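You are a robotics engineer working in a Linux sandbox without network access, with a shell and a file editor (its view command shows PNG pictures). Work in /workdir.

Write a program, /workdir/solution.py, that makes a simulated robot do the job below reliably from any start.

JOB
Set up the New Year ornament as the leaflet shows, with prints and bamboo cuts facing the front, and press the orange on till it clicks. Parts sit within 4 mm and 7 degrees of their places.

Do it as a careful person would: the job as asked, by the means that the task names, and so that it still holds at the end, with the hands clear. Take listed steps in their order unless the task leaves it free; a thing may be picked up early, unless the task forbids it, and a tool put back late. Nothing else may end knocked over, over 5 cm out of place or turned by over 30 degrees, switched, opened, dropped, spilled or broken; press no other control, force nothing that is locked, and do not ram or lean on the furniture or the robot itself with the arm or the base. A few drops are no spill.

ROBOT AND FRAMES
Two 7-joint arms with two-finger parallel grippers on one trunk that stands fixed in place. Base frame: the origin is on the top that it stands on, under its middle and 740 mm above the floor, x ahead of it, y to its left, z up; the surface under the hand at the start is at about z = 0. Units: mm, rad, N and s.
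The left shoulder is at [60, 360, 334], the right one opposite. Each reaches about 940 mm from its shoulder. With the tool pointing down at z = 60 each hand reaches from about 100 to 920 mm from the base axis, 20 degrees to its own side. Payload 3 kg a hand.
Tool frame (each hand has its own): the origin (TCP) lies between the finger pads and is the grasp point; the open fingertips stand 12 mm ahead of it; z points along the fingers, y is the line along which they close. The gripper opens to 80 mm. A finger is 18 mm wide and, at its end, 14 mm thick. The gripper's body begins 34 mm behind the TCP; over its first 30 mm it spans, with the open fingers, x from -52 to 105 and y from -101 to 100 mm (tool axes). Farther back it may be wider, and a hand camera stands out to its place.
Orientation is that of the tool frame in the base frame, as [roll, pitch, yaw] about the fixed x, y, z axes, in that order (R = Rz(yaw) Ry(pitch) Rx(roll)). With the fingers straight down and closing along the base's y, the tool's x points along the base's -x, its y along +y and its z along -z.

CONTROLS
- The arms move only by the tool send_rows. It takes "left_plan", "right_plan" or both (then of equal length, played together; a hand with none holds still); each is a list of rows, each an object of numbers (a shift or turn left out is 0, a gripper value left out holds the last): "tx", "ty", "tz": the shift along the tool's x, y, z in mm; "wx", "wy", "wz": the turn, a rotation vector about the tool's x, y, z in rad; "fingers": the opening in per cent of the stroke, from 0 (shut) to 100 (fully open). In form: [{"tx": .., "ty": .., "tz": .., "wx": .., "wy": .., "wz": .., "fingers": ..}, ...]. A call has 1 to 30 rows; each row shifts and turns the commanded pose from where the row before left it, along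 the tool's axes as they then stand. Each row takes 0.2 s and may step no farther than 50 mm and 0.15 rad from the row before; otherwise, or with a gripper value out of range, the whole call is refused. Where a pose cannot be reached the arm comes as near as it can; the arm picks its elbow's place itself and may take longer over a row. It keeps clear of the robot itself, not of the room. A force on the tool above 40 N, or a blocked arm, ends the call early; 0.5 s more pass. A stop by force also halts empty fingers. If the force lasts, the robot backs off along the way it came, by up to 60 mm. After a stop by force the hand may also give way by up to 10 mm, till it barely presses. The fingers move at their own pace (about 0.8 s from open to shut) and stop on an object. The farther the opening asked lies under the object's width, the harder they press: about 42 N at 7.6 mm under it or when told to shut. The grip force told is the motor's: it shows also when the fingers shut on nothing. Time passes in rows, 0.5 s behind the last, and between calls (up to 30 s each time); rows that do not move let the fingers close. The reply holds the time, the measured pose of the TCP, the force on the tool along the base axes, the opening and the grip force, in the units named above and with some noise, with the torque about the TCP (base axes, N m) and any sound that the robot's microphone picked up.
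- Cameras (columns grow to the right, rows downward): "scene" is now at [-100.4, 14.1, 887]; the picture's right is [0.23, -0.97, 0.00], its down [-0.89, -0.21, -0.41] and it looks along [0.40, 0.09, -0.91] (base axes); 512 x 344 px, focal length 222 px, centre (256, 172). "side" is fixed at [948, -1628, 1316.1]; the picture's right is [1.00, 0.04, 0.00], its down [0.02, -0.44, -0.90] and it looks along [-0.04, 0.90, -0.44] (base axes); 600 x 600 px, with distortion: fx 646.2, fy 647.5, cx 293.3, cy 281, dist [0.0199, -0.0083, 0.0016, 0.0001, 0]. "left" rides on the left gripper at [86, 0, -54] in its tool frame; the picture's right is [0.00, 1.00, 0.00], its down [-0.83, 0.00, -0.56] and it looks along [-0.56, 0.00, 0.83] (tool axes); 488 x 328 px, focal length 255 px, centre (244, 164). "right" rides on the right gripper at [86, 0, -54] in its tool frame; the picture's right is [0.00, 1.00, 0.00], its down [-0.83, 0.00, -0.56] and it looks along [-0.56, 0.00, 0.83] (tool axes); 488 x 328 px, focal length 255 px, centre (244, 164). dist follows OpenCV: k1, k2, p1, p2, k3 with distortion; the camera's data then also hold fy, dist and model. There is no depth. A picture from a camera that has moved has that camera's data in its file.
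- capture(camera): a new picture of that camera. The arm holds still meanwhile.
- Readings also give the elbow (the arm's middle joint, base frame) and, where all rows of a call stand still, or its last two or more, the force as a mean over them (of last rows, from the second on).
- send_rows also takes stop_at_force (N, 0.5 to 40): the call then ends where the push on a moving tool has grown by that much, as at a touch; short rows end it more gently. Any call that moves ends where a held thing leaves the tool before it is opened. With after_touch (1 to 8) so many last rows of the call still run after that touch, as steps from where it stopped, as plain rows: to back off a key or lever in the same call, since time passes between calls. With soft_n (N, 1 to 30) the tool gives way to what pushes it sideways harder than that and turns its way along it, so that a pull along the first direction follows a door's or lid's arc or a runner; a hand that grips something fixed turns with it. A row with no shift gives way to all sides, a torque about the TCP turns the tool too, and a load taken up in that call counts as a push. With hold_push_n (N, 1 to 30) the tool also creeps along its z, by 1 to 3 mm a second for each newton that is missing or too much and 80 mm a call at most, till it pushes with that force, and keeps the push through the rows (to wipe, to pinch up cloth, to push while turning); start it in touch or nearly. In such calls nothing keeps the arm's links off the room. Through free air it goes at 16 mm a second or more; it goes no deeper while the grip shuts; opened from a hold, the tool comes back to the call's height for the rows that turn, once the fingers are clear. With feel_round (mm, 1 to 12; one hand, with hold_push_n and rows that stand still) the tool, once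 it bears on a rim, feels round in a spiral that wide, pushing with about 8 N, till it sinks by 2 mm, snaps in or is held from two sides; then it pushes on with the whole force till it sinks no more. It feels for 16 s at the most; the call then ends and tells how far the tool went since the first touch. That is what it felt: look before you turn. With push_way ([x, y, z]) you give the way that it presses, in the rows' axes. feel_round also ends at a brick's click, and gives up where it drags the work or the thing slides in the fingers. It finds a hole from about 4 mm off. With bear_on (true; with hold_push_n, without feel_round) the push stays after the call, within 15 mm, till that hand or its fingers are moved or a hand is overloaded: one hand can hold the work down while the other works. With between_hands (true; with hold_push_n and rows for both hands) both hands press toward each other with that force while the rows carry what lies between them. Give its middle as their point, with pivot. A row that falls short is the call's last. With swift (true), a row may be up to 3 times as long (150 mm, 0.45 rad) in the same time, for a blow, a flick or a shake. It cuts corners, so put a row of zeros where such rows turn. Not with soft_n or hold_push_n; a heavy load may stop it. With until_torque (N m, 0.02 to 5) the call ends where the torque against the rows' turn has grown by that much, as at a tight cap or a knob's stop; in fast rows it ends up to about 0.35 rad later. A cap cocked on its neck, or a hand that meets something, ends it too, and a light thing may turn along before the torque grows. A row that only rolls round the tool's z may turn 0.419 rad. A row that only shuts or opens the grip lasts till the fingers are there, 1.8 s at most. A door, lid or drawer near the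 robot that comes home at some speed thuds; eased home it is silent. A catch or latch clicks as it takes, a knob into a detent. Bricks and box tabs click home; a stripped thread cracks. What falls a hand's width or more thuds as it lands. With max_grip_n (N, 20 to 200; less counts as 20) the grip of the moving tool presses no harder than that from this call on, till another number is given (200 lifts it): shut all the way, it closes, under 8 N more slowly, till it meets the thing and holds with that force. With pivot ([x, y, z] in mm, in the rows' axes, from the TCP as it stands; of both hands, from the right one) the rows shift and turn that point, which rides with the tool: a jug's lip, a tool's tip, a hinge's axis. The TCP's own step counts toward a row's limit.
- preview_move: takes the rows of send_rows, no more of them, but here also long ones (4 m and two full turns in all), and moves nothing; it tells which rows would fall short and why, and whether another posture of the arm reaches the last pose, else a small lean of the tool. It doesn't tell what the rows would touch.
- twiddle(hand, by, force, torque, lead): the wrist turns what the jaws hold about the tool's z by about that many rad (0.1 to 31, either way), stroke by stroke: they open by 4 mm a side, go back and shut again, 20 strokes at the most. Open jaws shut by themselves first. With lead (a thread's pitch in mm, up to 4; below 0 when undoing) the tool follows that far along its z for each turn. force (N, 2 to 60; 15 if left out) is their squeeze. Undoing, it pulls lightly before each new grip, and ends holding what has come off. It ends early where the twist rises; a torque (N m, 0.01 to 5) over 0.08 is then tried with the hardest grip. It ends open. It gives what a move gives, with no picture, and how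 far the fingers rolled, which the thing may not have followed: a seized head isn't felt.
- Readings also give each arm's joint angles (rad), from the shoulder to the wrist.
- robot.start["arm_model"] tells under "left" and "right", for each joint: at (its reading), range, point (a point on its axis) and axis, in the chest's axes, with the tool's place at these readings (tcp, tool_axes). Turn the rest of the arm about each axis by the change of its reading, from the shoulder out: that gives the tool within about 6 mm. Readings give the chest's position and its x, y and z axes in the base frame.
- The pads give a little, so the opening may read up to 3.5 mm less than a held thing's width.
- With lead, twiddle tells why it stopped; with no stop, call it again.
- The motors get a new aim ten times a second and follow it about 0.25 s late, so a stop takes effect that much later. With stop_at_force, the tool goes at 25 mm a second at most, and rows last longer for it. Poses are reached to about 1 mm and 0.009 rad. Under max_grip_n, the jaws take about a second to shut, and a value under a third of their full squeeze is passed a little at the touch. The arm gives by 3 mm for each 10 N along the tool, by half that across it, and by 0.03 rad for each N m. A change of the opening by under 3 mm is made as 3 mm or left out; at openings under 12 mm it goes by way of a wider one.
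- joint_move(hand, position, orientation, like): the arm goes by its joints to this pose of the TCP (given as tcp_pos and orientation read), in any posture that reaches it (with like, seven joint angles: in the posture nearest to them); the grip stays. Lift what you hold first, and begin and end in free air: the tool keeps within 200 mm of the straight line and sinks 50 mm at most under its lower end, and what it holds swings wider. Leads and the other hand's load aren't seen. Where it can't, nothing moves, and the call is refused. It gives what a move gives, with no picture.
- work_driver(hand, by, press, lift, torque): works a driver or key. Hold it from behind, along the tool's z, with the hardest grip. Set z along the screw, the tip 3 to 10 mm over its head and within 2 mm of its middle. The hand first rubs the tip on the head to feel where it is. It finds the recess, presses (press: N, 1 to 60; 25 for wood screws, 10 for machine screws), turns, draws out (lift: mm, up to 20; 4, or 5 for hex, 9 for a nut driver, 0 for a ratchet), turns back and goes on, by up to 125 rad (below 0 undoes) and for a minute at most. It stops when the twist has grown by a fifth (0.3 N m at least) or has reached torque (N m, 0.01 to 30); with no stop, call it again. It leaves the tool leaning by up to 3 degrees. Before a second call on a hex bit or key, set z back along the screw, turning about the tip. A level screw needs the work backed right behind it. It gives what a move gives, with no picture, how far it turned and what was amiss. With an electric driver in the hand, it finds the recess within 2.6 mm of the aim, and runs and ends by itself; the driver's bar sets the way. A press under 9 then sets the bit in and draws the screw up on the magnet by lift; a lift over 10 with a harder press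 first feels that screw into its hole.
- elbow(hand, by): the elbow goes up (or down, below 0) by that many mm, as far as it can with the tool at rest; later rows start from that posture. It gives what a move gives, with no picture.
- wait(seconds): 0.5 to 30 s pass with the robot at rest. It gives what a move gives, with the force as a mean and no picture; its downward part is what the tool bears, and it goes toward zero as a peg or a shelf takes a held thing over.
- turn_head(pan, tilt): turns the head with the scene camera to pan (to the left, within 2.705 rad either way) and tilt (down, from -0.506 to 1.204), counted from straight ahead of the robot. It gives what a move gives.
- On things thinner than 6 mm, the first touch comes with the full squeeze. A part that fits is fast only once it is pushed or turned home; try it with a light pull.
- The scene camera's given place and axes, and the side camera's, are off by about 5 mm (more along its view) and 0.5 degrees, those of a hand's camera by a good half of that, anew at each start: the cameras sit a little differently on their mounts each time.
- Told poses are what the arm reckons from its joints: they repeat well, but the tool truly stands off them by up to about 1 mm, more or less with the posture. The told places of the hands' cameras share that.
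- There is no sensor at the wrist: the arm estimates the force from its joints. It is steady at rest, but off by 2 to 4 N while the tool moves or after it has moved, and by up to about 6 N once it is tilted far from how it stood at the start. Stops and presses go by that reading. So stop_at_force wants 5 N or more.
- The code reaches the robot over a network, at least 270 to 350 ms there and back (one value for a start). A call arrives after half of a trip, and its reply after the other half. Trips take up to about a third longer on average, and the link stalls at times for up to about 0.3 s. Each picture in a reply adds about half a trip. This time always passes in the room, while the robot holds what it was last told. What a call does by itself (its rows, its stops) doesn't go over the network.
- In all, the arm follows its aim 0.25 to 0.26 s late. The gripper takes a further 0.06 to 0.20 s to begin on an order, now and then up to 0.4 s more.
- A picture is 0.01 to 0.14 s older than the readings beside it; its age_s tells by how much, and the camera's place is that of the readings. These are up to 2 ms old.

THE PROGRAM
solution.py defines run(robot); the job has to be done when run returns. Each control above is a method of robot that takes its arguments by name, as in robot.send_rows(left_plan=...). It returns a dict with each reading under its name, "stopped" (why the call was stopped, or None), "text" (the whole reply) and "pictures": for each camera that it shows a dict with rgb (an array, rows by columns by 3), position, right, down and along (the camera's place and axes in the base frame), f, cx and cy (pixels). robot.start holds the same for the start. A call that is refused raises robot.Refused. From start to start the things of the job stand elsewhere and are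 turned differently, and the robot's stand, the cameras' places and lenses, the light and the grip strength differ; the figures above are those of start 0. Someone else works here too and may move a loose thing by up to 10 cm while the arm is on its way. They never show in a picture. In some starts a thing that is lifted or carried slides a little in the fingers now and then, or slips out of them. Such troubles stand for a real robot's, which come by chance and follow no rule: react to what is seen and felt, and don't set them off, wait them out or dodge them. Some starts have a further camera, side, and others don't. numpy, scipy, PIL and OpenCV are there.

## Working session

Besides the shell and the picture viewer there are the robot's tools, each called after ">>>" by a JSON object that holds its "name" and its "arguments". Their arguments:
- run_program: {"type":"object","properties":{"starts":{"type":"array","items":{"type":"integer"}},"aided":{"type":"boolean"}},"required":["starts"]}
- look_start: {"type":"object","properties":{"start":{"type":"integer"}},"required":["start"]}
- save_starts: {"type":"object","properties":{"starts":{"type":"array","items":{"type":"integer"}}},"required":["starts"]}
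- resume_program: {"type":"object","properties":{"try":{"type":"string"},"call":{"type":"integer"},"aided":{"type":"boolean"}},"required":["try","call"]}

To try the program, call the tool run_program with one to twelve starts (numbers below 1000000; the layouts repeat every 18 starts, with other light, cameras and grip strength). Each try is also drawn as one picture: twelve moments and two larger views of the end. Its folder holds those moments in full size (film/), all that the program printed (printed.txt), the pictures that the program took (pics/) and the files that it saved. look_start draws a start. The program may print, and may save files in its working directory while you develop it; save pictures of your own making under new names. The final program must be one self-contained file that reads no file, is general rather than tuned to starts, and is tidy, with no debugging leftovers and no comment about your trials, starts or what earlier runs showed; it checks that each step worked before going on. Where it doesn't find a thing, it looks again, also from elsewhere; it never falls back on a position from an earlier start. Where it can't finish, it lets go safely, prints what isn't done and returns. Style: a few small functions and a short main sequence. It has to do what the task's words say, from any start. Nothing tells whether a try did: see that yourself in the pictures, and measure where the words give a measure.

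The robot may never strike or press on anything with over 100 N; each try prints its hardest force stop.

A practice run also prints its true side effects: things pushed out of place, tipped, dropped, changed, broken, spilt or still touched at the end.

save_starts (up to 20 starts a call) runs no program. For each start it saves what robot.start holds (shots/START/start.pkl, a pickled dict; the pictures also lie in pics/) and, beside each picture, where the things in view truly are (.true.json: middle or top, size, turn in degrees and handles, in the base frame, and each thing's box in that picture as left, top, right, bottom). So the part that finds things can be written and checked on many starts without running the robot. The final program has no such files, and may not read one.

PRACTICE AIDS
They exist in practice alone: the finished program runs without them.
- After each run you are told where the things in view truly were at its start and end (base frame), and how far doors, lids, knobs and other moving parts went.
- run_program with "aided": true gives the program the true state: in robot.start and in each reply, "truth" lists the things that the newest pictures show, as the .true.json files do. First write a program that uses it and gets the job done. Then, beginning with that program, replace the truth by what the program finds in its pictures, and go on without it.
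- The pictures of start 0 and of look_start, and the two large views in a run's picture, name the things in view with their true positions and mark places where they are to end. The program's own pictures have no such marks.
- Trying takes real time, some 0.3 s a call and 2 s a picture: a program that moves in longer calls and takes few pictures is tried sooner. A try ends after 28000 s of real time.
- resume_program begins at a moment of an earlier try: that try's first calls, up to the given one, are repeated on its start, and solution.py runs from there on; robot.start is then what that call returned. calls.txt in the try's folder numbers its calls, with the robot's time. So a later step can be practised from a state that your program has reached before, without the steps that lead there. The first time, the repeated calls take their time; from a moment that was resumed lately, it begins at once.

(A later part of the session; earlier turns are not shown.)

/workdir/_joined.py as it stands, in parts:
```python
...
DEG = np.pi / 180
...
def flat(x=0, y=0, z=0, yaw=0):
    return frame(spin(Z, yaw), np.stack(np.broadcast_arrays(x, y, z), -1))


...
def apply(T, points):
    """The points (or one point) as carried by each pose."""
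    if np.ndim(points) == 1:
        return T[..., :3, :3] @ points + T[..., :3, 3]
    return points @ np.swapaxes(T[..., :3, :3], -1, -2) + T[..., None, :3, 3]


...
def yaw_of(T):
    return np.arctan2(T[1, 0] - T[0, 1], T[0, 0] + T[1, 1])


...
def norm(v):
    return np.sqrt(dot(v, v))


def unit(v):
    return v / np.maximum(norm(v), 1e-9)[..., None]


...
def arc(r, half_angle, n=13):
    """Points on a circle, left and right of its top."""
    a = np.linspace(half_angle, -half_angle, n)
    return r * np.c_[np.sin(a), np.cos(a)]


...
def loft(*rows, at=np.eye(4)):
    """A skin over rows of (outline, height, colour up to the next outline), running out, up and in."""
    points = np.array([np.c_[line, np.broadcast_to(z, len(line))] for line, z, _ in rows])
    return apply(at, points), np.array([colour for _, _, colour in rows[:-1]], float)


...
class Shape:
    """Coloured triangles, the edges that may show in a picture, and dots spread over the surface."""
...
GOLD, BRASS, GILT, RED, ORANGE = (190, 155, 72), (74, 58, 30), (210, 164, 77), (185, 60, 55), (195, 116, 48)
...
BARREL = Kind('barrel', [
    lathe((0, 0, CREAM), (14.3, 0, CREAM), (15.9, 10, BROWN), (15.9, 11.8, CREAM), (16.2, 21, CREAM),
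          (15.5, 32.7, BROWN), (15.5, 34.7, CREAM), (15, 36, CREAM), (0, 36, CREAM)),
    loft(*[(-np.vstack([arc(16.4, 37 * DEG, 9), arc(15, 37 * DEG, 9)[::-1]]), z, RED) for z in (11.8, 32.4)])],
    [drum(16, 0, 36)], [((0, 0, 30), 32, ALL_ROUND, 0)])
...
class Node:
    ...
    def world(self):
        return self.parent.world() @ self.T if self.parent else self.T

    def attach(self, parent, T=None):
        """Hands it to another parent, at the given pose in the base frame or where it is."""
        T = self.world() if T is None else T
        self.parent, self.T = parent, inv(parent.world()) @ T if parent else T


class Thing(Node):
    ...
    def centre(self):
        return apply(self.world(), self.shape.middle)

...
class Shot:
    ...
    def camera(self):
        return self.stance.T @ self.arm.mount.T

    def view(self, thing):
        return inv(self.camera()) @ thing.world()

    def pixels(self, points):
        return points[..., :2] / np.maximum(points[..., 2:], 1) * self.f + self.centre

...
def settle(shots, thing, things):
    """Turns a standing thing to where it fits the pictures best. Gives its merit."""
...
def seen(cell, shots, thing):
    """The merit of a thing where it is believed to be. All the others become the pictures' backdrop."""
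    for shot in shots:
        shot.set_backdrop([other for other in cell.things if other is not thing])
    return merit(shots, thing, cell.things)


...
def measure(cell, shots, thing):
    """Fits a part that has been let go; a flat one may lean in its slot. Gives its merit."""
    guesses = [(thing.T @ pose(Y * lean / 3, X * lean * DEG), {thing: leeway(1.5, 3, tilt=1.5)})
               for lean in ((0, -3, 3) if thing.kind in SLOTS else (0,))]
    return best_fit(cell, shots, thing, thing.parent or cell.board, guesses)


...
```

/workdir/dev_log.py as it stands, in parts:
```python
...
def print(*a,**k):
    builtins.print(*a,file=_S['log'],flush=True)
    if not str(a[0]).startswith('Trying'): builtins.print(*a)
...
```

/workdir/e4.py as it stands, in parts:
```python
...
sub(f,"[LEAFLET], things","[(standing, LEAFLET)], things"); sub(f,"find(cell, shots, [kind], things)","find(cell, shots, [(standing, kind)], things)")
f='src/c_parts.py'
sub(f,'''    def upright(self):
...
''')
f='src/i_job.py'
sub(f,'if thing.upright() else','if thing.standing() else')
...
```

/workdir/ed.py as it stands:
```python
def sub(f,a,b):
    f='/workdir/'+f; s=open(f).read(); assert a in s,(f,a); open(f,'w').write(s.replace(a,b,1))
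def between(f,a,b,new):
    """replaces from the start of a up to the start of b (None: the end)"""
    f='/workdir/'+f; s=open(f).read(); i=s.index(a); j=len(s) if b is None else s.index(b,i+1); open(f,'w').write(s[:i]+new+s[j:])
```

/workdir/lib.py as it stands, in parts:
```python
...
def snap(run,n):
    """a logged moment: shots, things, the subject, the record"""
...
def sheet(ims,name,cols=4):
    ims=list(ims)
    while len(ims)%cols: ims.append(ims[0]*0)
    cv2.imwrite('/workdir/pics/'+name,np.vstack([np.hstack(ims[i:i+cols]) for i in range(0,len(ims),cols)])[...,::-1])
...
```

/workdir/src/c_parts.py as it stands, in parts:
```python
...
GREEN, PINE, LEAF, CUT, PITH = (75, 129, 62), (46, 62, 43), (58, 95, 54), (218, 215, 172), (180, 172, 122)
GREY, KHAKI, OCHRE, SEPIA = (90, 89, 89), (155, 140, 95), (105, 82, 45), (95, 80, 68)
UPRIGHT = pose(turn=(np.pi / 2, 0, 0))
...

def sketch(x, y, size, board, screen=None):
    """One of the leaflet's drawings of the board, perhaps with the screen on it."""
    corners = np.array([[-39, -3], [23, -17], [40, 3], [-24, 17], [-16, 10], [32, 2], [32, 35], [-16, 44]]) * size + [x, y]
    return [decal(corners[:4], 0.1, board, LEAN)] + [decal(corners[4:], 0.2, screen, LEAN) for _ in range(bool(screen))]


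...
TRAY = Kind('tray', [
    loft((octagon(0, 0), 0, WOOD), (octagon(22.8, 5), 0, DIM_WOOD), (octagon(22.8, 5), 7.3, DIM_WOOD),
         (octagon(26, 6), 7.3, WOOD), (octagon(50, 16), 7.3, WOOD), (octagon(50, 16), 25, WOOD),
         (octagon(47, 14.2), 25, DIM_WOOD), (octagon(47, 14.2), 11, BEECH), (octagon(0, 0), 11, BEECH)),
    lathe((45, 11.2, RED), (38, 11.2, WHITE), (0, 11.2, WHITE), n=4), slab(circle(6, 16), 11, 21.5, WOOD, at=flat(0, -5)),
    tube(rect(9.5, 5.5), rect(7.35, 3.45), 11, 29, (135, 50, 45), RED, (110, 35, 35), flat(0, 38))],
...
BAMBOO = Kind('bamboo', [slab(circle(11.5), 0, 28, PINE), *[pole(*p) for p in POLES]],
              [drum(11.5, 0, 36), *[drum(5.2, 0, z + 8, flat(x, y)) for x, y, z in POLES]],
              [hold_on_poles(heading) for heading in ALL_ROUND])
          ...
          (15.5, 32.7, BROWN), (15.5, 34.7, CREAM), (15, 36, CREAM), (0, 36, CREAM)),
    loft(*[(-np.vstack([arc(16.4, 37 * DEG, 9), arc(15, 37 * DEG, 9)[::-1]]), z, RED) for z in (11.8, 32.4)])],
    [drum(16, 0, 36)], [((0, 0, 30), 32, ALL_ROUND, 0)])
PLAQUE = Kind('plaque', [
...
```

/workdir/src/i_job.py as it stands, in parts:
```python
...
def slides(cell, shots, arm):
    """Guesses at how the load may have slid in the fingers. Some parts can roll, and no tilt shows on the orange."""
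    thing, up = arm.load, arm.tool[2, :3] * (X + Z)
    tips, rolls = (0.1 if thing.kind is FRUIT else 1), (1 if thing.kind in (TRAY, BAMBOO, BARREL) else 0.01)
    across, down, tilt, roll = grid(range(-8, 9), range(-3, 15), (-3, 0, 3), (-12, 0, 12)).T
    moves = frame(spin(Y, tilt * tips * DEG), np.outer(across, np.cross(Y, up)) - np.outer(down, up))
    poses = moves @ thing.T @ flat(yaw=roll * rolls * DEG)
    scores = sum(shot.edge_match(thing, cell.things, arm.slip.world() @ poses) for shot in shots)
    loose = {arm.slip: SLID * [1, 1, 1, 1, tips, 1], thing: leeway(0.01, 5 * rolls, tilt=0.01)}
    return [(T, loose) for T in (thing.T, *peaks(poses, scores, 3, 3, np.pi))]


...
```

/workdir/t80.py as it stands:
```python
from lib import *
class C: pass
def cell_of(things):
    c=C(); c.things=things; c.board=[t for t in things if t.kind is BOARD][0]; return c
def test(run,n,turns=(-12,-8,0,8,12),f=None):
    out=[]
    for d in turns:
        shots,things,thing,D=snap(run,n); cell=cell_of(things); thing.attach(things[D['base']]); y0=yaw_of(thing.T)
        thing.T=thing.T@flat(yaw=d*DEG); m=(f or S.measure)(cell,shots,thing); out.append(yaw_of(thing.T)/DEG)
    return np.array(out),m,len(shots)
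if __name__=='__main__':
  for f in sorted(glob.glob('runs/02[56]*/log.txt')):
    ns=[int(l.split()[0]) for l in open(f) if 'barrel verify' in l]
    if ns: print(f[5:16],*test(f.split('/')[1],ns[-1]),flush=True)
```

```bash
cd /workdir && export OMP_NUM_THREADS=1 OPENBLAS_NUM_THREADS=1 && cat src/b_shape.py; cat > t82.py <<'E'
from lib import *
acc=[];ims=[]
A,Zs=np.meshgrid(np.arange(-60,60.1,0.5)*DEG,np.arange(36,0,-0.15))
P=np.stack([16.3*np.sin(A),-16.3*np.cos(A),Zs],-1)
for f in sorted(glob.glob('runs/02[56]*/log.txt')):
    ns=[int(l.split()[0]) for l in open(f) if 'barrel study' in l]
    if not ns: continue
    shots,things,thing,D=snap(f.split('/')[1],ns[-1]); s=shots[-1]
    if unit((s.camera()[:3,3]-thing.centre())*[1,1,0])@thing.world()[:3,1]>-0.9: continue
    px=s.pixels(apply(s.view(thing),P.reshape(-1,3))).reshape(*P.shape[:2],2)
    acc.append(cv2.remap(s.image,np.float32(px),None,cv2.INTER_CUBIC))
m=np.mean(acc,0); print(len(acc),m.shape)
sheet([np.clip(a,0,255).astype(np.uint8) for a in [m]+acc[:11]],'a.png',6)
for z in (34,31,29,27,24,21,18,16,14,12.5,8,4):
    print(z,[tuple(m[int((36-z)/.15),int((a+60)*2)].astype(int).tolist()) for a in (-50,-32,-26,-20,-12,0,12,20,26,32,50)])
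E
python t82.py
```

```text
# ---------------------------------------------------------------- meshes and blocks

def circle(r, n=32):
    a = np.arange(n) * 2 * np.pi / n
    return r * np.c_[np.cos(a), np.sin(a)]


def arc(r, half_angle, n=13):
    """Points on a circle, left and right of its top."""
    a = np.linspace(half_angle, -half_angle, n)
    return r * np.c_[np.sin(a), np.cos(a)]


def rect(a, b):
    return np.array([[a, -b], [a, b], [-a, b], [-a, -b]], float)


def octagon(half, cut):
    corner = np.array([[half, half - cut], [half - cut, half]])
    return np.vstack([corner @ spin(Z, k * np.pi / 2)[:2, :2].T for k in range(4)])


def loft(*rows, at=np.eye(4)):
    """A skin over rows of (outline, height, colour up to the next outline), running out, up and in."""
    points = np.array([np.c_[line, np.broadcast_to(z, len(line))] for line, z, _ in rows])
    return apply(at, points), np.array([colour for _, _, colour in rows[:-1]], float)


def lathe(*rows, at=np.eye(4), n=32):
    return loft(*[(circle(r, n), z, colour) for r, z, colour in rows], at=at)


def slab(line, low, high, side, top=None, at=np.eye(4)):
    top, hub = top or side, line * 0 + line.mean(0)
    return loft((hub, low, side), (line, low, side), (line, high, top), (hub, high, top), at=at)


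def decal(line, z, colour, at):
    line = np.array(line, float)
    return loft((line, z, colour), (line * 0 + line.mean(0), z, colour), at=at)


def tube(outer, inner, low, high, side, top, inside, at=np.eye(4)):
    rows = (outer, low, side), (outer, high, top), (inner, high, inside), (inner, low, top), (outer, low, top)
    return loft(*rows, at=at)


def cast(faces, rays):
    """The nearest triangle along each ray from the origin, and 1 / its depth (0 for a miss)."""
    if not len(faces):
        return np.zeros(len(rays), int), np.zeros(len(rays))
    solve = np.linalg.inv(faces).transpose(2, 0, 1).astype(np.float32)
    a, b, c = rays.astype(np.float32) @ solve.transpose(0, 2, 1)
    nearness = (a + b + c) * (np.minimum(np.minimum(a, b), c) >= 0)
    return nearness.argmax(1), nearness.max(1)


class Shape:
    """Coloured triangles, the edges that may show in a picture, and dots spread over the surface."""
    SIDES = unit(np.delete(grid(*[(-1, 0, 1)] * 3), 13, 0))

    def __init__(self, *skins):
        faces, colours, ends, sides, marked = [], [], [], [], []
        for points, colour in skins:
            ahead = np.roll(points, -1, 1)
            normal = unit(np.cross(ahead[1:] - points[:-1], points[1:] - ahead[:-1]))
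            for corners in ((points[:-1], ahead[:-1], ahead[1:]), (points[:-1], ahead[1:], points[1:])):
                faces.append(np.stack(corners, 2).reshape(-1, 3, 3))
                colours.append(np.repeat(colour, points.shape[1], 0))
            change = np.r_[True, (colour[1:] != colour[:-1]).any(1), True]
            padded = np.concatenate([normal[:1], normal, normal[-1:]])
            ends += [np.stack([points, ahead], 2), np.stack([points[:-1], points[1:]], 2)]
            sides += [np.stack([padded[:-1], padded[1:]], 2), np.stack([np.roll(normal, 1, 1), normal], 2)]
            marked += [np.repeat(change, points.shape[1]), np.zeros(normal[..., 0].size, bool)]
        faces, colours = np.concatenate(faces), np.concatenate(colours)
        span = np.cross(faces[:, 1] - faces[:, 0], faces[:, 2] - faces[:, 0]) / 2
        real = norm(span) > 1e-6
        self.faces, self.colours, self.normals = faces[real], colours[real], unit(span[real])
        self.ends, self.sides = (np.concatenate([a.reshape(-1, 2, 3) for a in part]) for part in (ends, sides))
        self.marked = np.concatenate(marked) | (dot(self.sides[:, 0], self.sides[:, 1]) < 0.75)
        self.corners = np.unique(self.faces.reshape(-1, 3).round(1), axis=0)
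        self.middle = (self.corners.min(0) + self.corners.max(0)) / 2
        self.radius = norm(self.corners - self.middle).max()
        self.scatter(norm(span[real]))

    def scatter(self, areas, n=1500):
        """Spreads the dots evenly, and notes for each of SIDES which of them the shape does not hide from there."""
        a, b, c = np.outer([0.8191725, 0.6710436, 0.5497005], np.arange(n) + 0.5) % 1
        which = np.searchsorted(np.cumsum(areas), a * areas.sum())
        self.dots = np.einsum('cn,nck->nk', [1 - b ** 0.5, b ** 0.5 * c, b ** 0.5 * (1 - c)], self.faces[which])
        self.dot_faces, self.area, self.shown = which, areas.sum(), np.zeros((len(self.SIDES), n), bool)
        for side, shown in zip(self.SIDES, self.shown):
            eye = self.middle + 6 * self.radius * side
            faces, rays = self.faces - eye, self.dots - eye
            nearness = cast(faces[dot(self.normals, faces[:, 0]) < -1e-3], rays)[1]
            shown[:] = (nearness < 1 + 0.05 / norm(rays)) | (abs(dot(self.normals[which], unit(rays)) - 0.1) < 0.2)

    def lit(self, faces, rise):
        """The faces' colours under light from above, where their normals rise by so much."""
        return self.colours[faces] * (1 - (1 - rise[..., None]) * [0.31, 0.365, 0.44])


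def block(a, b, low, high, at=np.eye(4), corner=0, wall=1000):
    """Something to keep clear of: a box of half sizes a and b, perhaps with round corners or hollow."""
    return at @ flat(z=(low + high) / 2), np.array([a, b, (high - low) / 2]), corner, wall


def drum(r, low, high, at=np.eye(4)):
    return block(r, r, low, high, at, corner=r)


def clearance(spheres, blocks, floor=0, far=50):
    """Least distance of each set of balls from the blocks and a level floor, up to `far`."""
    centres, radii = spheres.reshape(-1, 4)[:, :3], spheres.reshape(-1, 4)[:, 3]
    least = np.minimum(centres[:, 2] - radii - floor, far)
    low = np.flatnonzero(centres[:, 2] - radii < far + max([T[2, 3] + abs(T[2, :3]) @ h for T, h, _, _ in blocks] + [0]))
    for T, half, corner, wall in blocks:
        near = low[norm(centres[low] - T[:3, 3]) - radii[low] < norm(half) + far]
        x, y, z = (abs((centres[near] - T[:3, 3]) @ T[:3, :3]) - half + [corner, corner, 0]).T
        side = np.where((x > 0) & (y > 0), np.hypot(x, y), np.maximum(x, y)) - corner
        side = np.maximum(side, -side - wall)
        distance = np.where((side > 0) & (z > 0), np.hypot(side, z), np.maximum(side, z))
        least[near] = np.minimum(least[near], distance - radii[near])
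    return least.reshape(spheres.shape[:-1]).min(-1)
17 (240, 241, 3)
34 [(127, 102, 66), (119, 92, 60), (122, 91, 61), (124, 91, 61), (126, 93, 62), (128, 95, 65), (127, 94, 65), (134, 100, 71), (132, 99, 68), (132, 102, 70), (142, 117, 82)]
31 [(137, 116, 81), (117, 65, 43), (116, 45, 31), (118, 43, 30), (116, 45, 31), (119, 54, 38), (119, 46, 33), (123, 46, 34), (123, 49, 35), (127, 71, 50), (157, 138, 104)]
29 [(137, 117, 83), (120, 56, 40), (118, 34, 26), (126, 49, 40), (132, 70, 57), (172, 126, 110), (136, 74, 61), (136, 57, 47), (127, 37, 28), (129, 57, 42), (155, 137, 103)]
27 [(137, 118, 85), (119, 52, 37), (118, 37, 29), (157, 98, 85), (176, 145, 126), (176, 156, 135), (181, 150, 131), (168, 108, 95), (128, 41, 33), (130, 55, 41), (156, 137, 105)]
24 [(134, 115, 83), (116, 48, 35), (119, 45, 36), (149, 101, 86), (157, 134, 113), (161, 140, 118), (160, 135, 114), (156, 109, 93), (127, 50, 39), (125, 50, 37), (156, 137, 105)]
21 [(132, 114, 83), (110, 44, 32), (111, 42, 33), (118, 67, 53), (156, 132, 112), (154, 128, 108), (170, 149, 129), (160, 121, 104), (123, 55, 44), (117, 46, 33), (152, 133, 101)]
18 [(133, 114, 85), (103, 44, 31), (112, 50, 41), (162, 118, 105), (129, 88, 73), (142, 109, 91), (162, 131, 113), (112, 50, 39), (111, 37, 28), (114, 47, 35), (144, 124, 92)]
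16 [(128, 109, 82), (102, 48, 35), (98, 40, 29), (107, 52, 41), (96, 34, 24), (126, 82, 67), (150, 109, 93), (105, 36, 27), (108, 33, 25), (112, 50, 37), (138, 117, 86)]
14 [(116, 96, 70), (101, 57, 41), (98, 48, 34), (97, 45, 32), (102, 46, 33), (97, 49, 33), (100, 54, 37), (105, 49, 35), (109, 50, 36), (111, 58, 41), (127, 104, 75)]
12.5 [(104, 82, 56), (103, 70, 50), (105, 70, 51), (108, 71, 52), (112, 75, 55), (111, 75, 54), (108, 72, 51), (109, 71, 50), (111, 71, 51), (111, 72, 50), (116, 91, 62)]
8 [(103, 87, 65), (88, 74, 54), (90, 76, 56), (92, 78, 58), (96, 81, 61), (93, 79, 58), (92, 77, 55), (91, 76, 53), (93, 77, 54), (94, 77, 53), (115, 95, 68)]
4 [(101, 85, 63), (84, 70, 50), (83, 69, 50), (82, 69, 50), (82, 69, 49), (81, 67, 47), (82, 67, 47), (85, 69, 48), (88, 72, 50), (92, 76, 53), (113, 93, 67)]
```

View /workdir/pics/a.png

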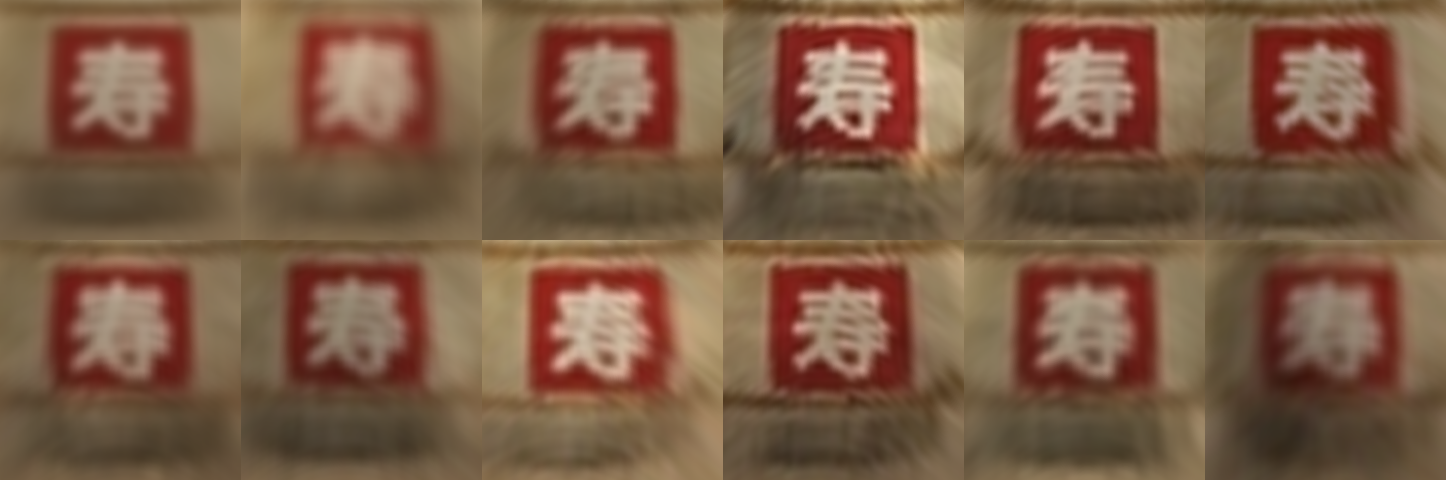

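```bash
cd /workdir && export OMP_NUM_THREADS=1 OPENBLAS_NUM_THREADS=1 && cat > t83.py <<'E'
from t80 import *
def label(r,half,low,high,colour):
    return loft(*[(-np.vstack([arc(r,half*DEG,9),arc(15,half*DEG,9)[::-1]]),z,colour) for z in (low,high)])
body=BARREL.skins[0]
def variant(v):
    if v==0: skins=[body,label(16.4,37,11.8,32.4,RED)]
    if v==1: skins=[body,label(16.4,36,12.8,32.2,RED),label(16.6,21,17,28.5,(232,201,196))]
    if v==2: skins=[body,label(16.4,36,12.8,32.2,RED),label(16.6,21,17,28.5,(232,201,196))]
    BARREL.skins=skins; BARREL.shape=Shape(*skins)
    if v==2:
        e=BARREL.shape.ends; keep=~((abs(norm(e[...,:2])-16.6)<0.05).any(1)); s=BARREL.shape
        s.ends,s.sides,s.marked=e[keep],s.sides[keep],s.marked[keep]
variant(int(sys.argv[1]))
out=[]
for f in sorted(glob.glob('runs/02[56]*/log.txt')):
    ns=[int(l.split()[0]) for l in open(f) if 'barrel verify' in l]
    if not ns: continue
    shots,things,thing,D=snap(f.split('/')[1],ns[-1]); cell=cell_of(things); thing.attach(things[D['base']]); T0=thing.T.copy()
    for s in shots:
        if unit((s.camera()[:3,3]-thing.centre())*[1,1,0])@thing.world()[:3,1]<-0.5:
            thing.T=T0.copy(); a=seen(cell,[s],thing); m=settle([s],thing,things); out.append('%s:%.0f(%.2f)'%(f[14:16],yaw_of(thing.T)/DEG,m))
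print('seated',' '.join(out),flush=True); out=[]
for f in sorted(glob.glob('runs/02[2-6]*/log.txt')):
    ns=[int(l.split()[0]) for l in open(f) if 'barrel study' in l]
    for n in ns[-1:]:
        shots,things,thing,D=snap(f.split('/')[1],n); cell=cell_of(things); y=yaw_of(thing.T)/DEG
        u=[u for u in D['truth'] if u['name']=='sake barrel']
        if u: y=u[0]['yaw']
        seen(cell,shots,thing); m=settle(shots,thing,things); out.append('%s%.1f(%.2f)'%('T'*bool(u),(yaw_of(thing.T)/DEG-y+180)%360-180,m))
print('table',' '.join(out),flush=True)
E
(python t83.py 1 > o1.txt & python t83.py 2 > o2.txt; wait; python t83.py 0 > o3.txt); for i in 3 1 2; do cat o$i.txt; echo; done
```

```text
seated 58:1(1.08) 58:4(0.98) 60:1(1.16) 60:-132(1.16) 63:-1(1.21) 64:1(1.12) 64:161(1.13) 66:0(1.20) 68:-0(1.15) 69:0(1.19) 72:-0(1.18) 72:3(1.14) 77:120(1.22) 75:-150(1.15) 80:2(1.16) 83:-0(1.18) 84:-1(1.15) 85:1(1.19) 85:-134(0.97) 88:0(1.20) 88:154(0.99) 89:1(1.11) 90:144(1.03) 92:-111(1.16)
table T2.0(1.13) T-1.1(1.25) T2.2(1.10) T-1.8(1.27) T3.3(1.20) T1.6(1.15) T-2.2(1.18) T-1.3(1.26) T-1.1(1.17) T-1.8(1.16) T-112.5(1.18) -0.1(1.09) -0.1(1.31) -0.2(1.21) 0.0(1.31) -0.1(1.19) -0.1(1.12) 0.1(1.24) -1.1(1.17) 0.0(1.04) 0.0(1.26) 0.0(1.32) -0.0(1.07) 0.6(1.20) 0.0(1.17) 0.1(1.18) -0.4(1.18) -0.1(1.14) -0.6(1.25) -0.3(1.23) 0.1(1.06) 0.3(1.01) -0.1(1.24) 0.5(1.23)

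seated 58:2(1.11) 58:3(1.07) 60:2(1.22) 60:1(1.27) 63:0(1.23) 64:2(1.12) 64:3(1.24) 66:1(1.26) 68:1(1.21) 69:1(1.21) 72:1(1.23) 72:1(1.23) 77:-2(1.29) 75:2(1.26) 80:0(1.24) 83:1(1.20) 84:0(1.15) 85:2(1.19) 85:2(1.06) 88:1(1.22) 88:0(1.08) 89:1(1.10) 90:10(1.12) 92:1(1.24) 92:1(1.19)
table T0.5(1.18) T-1.1(1.25) T-0.6(1.18) T-1.1(1.31) T1.9(1.24) T-0.9(1.25) T-1.2(1.27) T-0.3(1.32) T-1.3(1.20) T-0.9(1.26) T-0.8(1.26) 1.3(1.12) 0.9(1.35) 0.8(1.24) 0.7(1.36) -1.3(1.21) -1.1(1.11) -1.5(1.32) -0.2(1.19) -1.6(1.05) -1.4(1.27) -1.4(1.37) -1.3(1.08) 0.4(1.23) 1.9(1.26) 0.8(1.26) -2.0(1.22) 1.2(1.19) 0.5(1.28) -1.6(1.29) 0.7(1.07) 1.8(1.10) -1.4(1.29) 0.5(1.26)

seated 58:2(1.09) 58:4(1.02) 60:1(1.21) 60:3(1.23) 63:1(1.22) 64:2(1.11) 64:3(1.20) 66:1(1.27) 68:1(1.20) 69:1(1.22) 72:1(1.23) 72:2(1.20) 77:-3(1.25) 75:2(1.25) 80:1(1.19) 83:1(1.19) 84:0(1.14) 85:2(1.20) 85:4(1.01) 88:1(1.22) 88:1(1.05) 89:1(1.13) 90:11(1.06) 92:1(1.24) 92:1(1.17)
table T1.2(1.17) T-0.9(1.26) T1.1(1.17) T-1.0(1.31) T2.7(1.22) T0.5(1.20) T-1.2(1.27) T-0.2(1.32) T-1.0(1.21) T-0.6(1.26) T-0.8(1.26) 1.2(1.14) 0.9(1.35) 1.0(1.24) 0.7(1.36) -1.2(1.22) -1.0(1.11) -0.8(1.31) -0.1(1.21) -0.9(1.05) -1.2(1.26) -1.2(1.37) -1.2(1.10) 1.4(1.24) 1.5(1.25) 0.9(1.25) -1.7(1.21) 0.9(1.17) 0.5(1.26) -1.1(1.27) 1.0(1.08) 0.8(1.06) -1.0(1.28) 1.1(1.24)
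```

```bash
cd /workdir && export OMP_NUM_THREADS=1 OPENBLAS_NUM_THREADS=1 && cat > e1.py <<'E'
from ed import *
sub('src/c_parts.py',"""    loft(*[(-np.vstack([arc(16.4, 37 * DEG, 9), arc(15, 37 * DEG, 9)[::-1]]), z, RED) for z in (11.8, 32.4)])],
""","""    label(16.4, 36 * DEG, 12.8, 32.2, RED), label(16.6, 21 * DEG, 17, 28.5, BLUSH)],
""")
sub('src/c_parts.py',"""def sketch(""",'''def label(r, half_angle, low, high, colour):
    """A patch on the barrel's front."""
    return loft(*[(-np.vstack([arc(r, half_angle, 9), arc(15, half_angle, 9)[::-1]]), z, colour) for z in (low, high)])


def sketch(''')
sub('src/c_parts.py',"""GREY, KHAKI, OCHRE, SEPIA = (90, 89, 89), (155, 140, 95), (105, 82, 45), (95, 80, 68)""","""GREY, KHAKI, OCHRE, SEPIA, BLUSH = (90, 89, 89), (155, 140, 95), (105, 82, 45), (95, 80, 68), (232, 201, 196)""")
sub('src/i_job.py',"(TRAY, BAMBOO, BARREL) else 0.01","(TRAY, BAMBOO) else 0.01")
E
python e1.py && cat > t81.py <<'E'
from t80 import *
for f in sorted(glob.glob('runs/02[56]*/log.txt')):
    ns=[int(l.split()[0]) for l in open(f) if 'barrel verify' in l]
    if not ns: continue
    for k in (0,1):
      out=[]
      for d in (0,-7,7,20):
        shots,things,thing,D=snap(f.split('/')[1],ns[-1]); cell=cell_of(things); thing.attach(things[D['base']]); s=shots[k]
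        facing=unit((s.camera()[:3,3]-thing.centre())*[1,1,0])@thing.world()[:3,1]
        thing.T=thing.T@flat(yaw=d*DEG); a=measure(cell,[s],thing); y=yaw_of(thing.T)/DEG; m=settle([s],thing,things); out.append('%3d: %3.0f %+.2f %4.0f'%(d,y,m-a,yaw_of(thing.T)/DEG))
        if facing>-0.5: break
      print(f[5:16],'%.2f'%facing,' | '.join(out),flush=True)
E
python t81.py
```

```text
025_start58 -0.76   0:   1 -0.04    2 |  -7:  -5 -0.00    2 |   7:   6 +0.02    2 |  20:  19 +0.07    2
025_start58 -0.72   0:   1 -0.04    3 |  -7:  -5 +0.04    4 |   7:   6 -0.02    3 |  20:  20 +0.11    3
025_start60 -0.88   0:   1 +0.02    2 |  -7:  -3 +0.12    2 |   7:   5 +0.05    2 |  20:  19 +0.14    2
025_start60 -0.91   0:   1 +0.00    1 |  -7:  -5 +0.06    1 |   7:   6 +0.09    2 |  20:  20 +0.13    1
025_start61 0.65   0:   1 +0.00   79
025_start61 0.70   0:  -0 +0.02  -30
025_start63 -0.76   0:  -0 +0.04    0 |  -7:  -5 +0.12    0 |   7:   3 +0.06    0 |  20:  17 +0.12    0
025_start63 -0.07   0:   0 +0.04    4
025_start64 -0.87   0:   2 -0.01    2 |  -7:  -2 +0.08    2 |   7:   6 +0.05    2 |  20:  20 +0.09    2
025_start64 -0.98   0:   2 +0.01    3 |  -7:  -3 +0.09    3 |   7:   7 +0.04    2 |  20:  21 +0.15    3
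025_start66 -0.88   0:   1 +0.02    1 |  -7:  -6 +0.11    1 |   7:   4 +0.02    1 |  20:  18 +0.12    1
025_start66 0.99   0:   0 +0.04  -35
025_start68 -0.96   0:   1 -0.02    1 |  -7:  -3 +0.13    1 |   7:   5 +0.02    1 |  20:  18 +0.11    1
025_start68 0.79   0:  -0 -0.03   -9
025_start69 -0.87   0:   1 +0.01    1 |  -7:  -5 +0.08    1 |   7:   4 +0.05    1 |  20:  18 +0.11    1
025_start69 0.76   0:   0 +0.04    1
025_start71 0.83   0:   0 +0.12   56
025_start71 0.56   0:   0 +0.05   -5
025_start72 -0.87   0:   0 +0.02    1 |  -7:  -3 +0.06    1 |   7:   4 +0.05    1 |  20:  19 +0.13    1
025_start72 -0.95   0:   0 +0.01    1 |  -7:  -5 +0.06    1 |   7:   5 +0.02    2 |  20:  20 +0.10    1
025_start77 0.92   0:  -0 +0.06   75
025_start77 -0.60   0:  -1 +0.03   -3 |  -7:  -6 -0.00   -3 |   7:   6 +0.15   -3 |  20:  19 +0.17   -3
026_start73 0.94   0:   0 +0.06   62
026_start73 0.86   0:   0 +0.07  -58
026_start75 0.92   0:   1 +0.05  -11
026_start75 -0.97   0:   1 -0.03    1 |  -7:  -4 +0.04    1 |   7:   6 +0.00    2 |  20:  21 +0.15    1
026_start79 0.46   0:   0 +0.04   14
026_start79 0.97   0:  -0 +0.03  -29
026_start80 0.87   0:   1 +0.07   73
026_start80 -0.56   0:   1 +0.01    0 |  -7:  -5 +0.07    0 |   7:   7 +0.10    0 |  20:  21 +0.15    0
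026_start83 -0.78   0:   1 -0.02    1 |  -7:  -4 +0.06    1 |   7:   6 +0.06    1 |  20:  19 +0.09    1
026_start83 -0.10   0:   0 +0.00    1
026_start84 -0.77   0:   0 -0.02    0 |  -7:  -6 +0.07    0 |   7:   4 +0.01    0 |  20:  17 +0.07    0
026_start84 0.99   0:  -1 +0.02  -13
026_start85 -0.87   0:   1 +0.00    2 |  -7:  -2 +0.07    2 |   7:   5 +0.04    2 |  20:  18 +0.10    2
026_start85 -0.93   0:   1 +0.02    3 |  -7:  -5 +0.08    3 |   7:   6 +0.03    3 |  20:  20 +0.15    3
026_start88 -0.87   0:   1 +0.03    1 |  -7:  -5 +0.09    1 |   7:   4 +0.08    1 |  20:  18 +0.14    1
026_start88 -1.00   0:   0 +0.02    0 |  -7:  -5 +0.03    0 |   7:   5 +0.01    0 |  20:  20 +0.18   -0
026_start89 -0.87   0:   1 +0.00    1 |  -7:  -3 +0.04    1 |   7:   6 +0.04    1 |  20:  18 +0.10    1
026_start89 -0.24   0:   1 +0.02    1
026_start90 0.78   0:   1 +0.10    1
026_start90 -0.93   0:   2 +0.08   10 |  -7:  -5 +0.21   10 |   7:   8 +0.03   10 |  20:  21 +0.09   10
026_start92 -0.94   0:   1 -0.01    1 |  -7:  -3 +0.10    1 |   7:   5 +0.03    1 |  20:  18 +0.11    1
026_start92 -0.58   0:   0 +0.01    1 |  -7:  -6 +0.08    1 |   7:   5 -0.02    1 |  20:  19 +0.11    1
```

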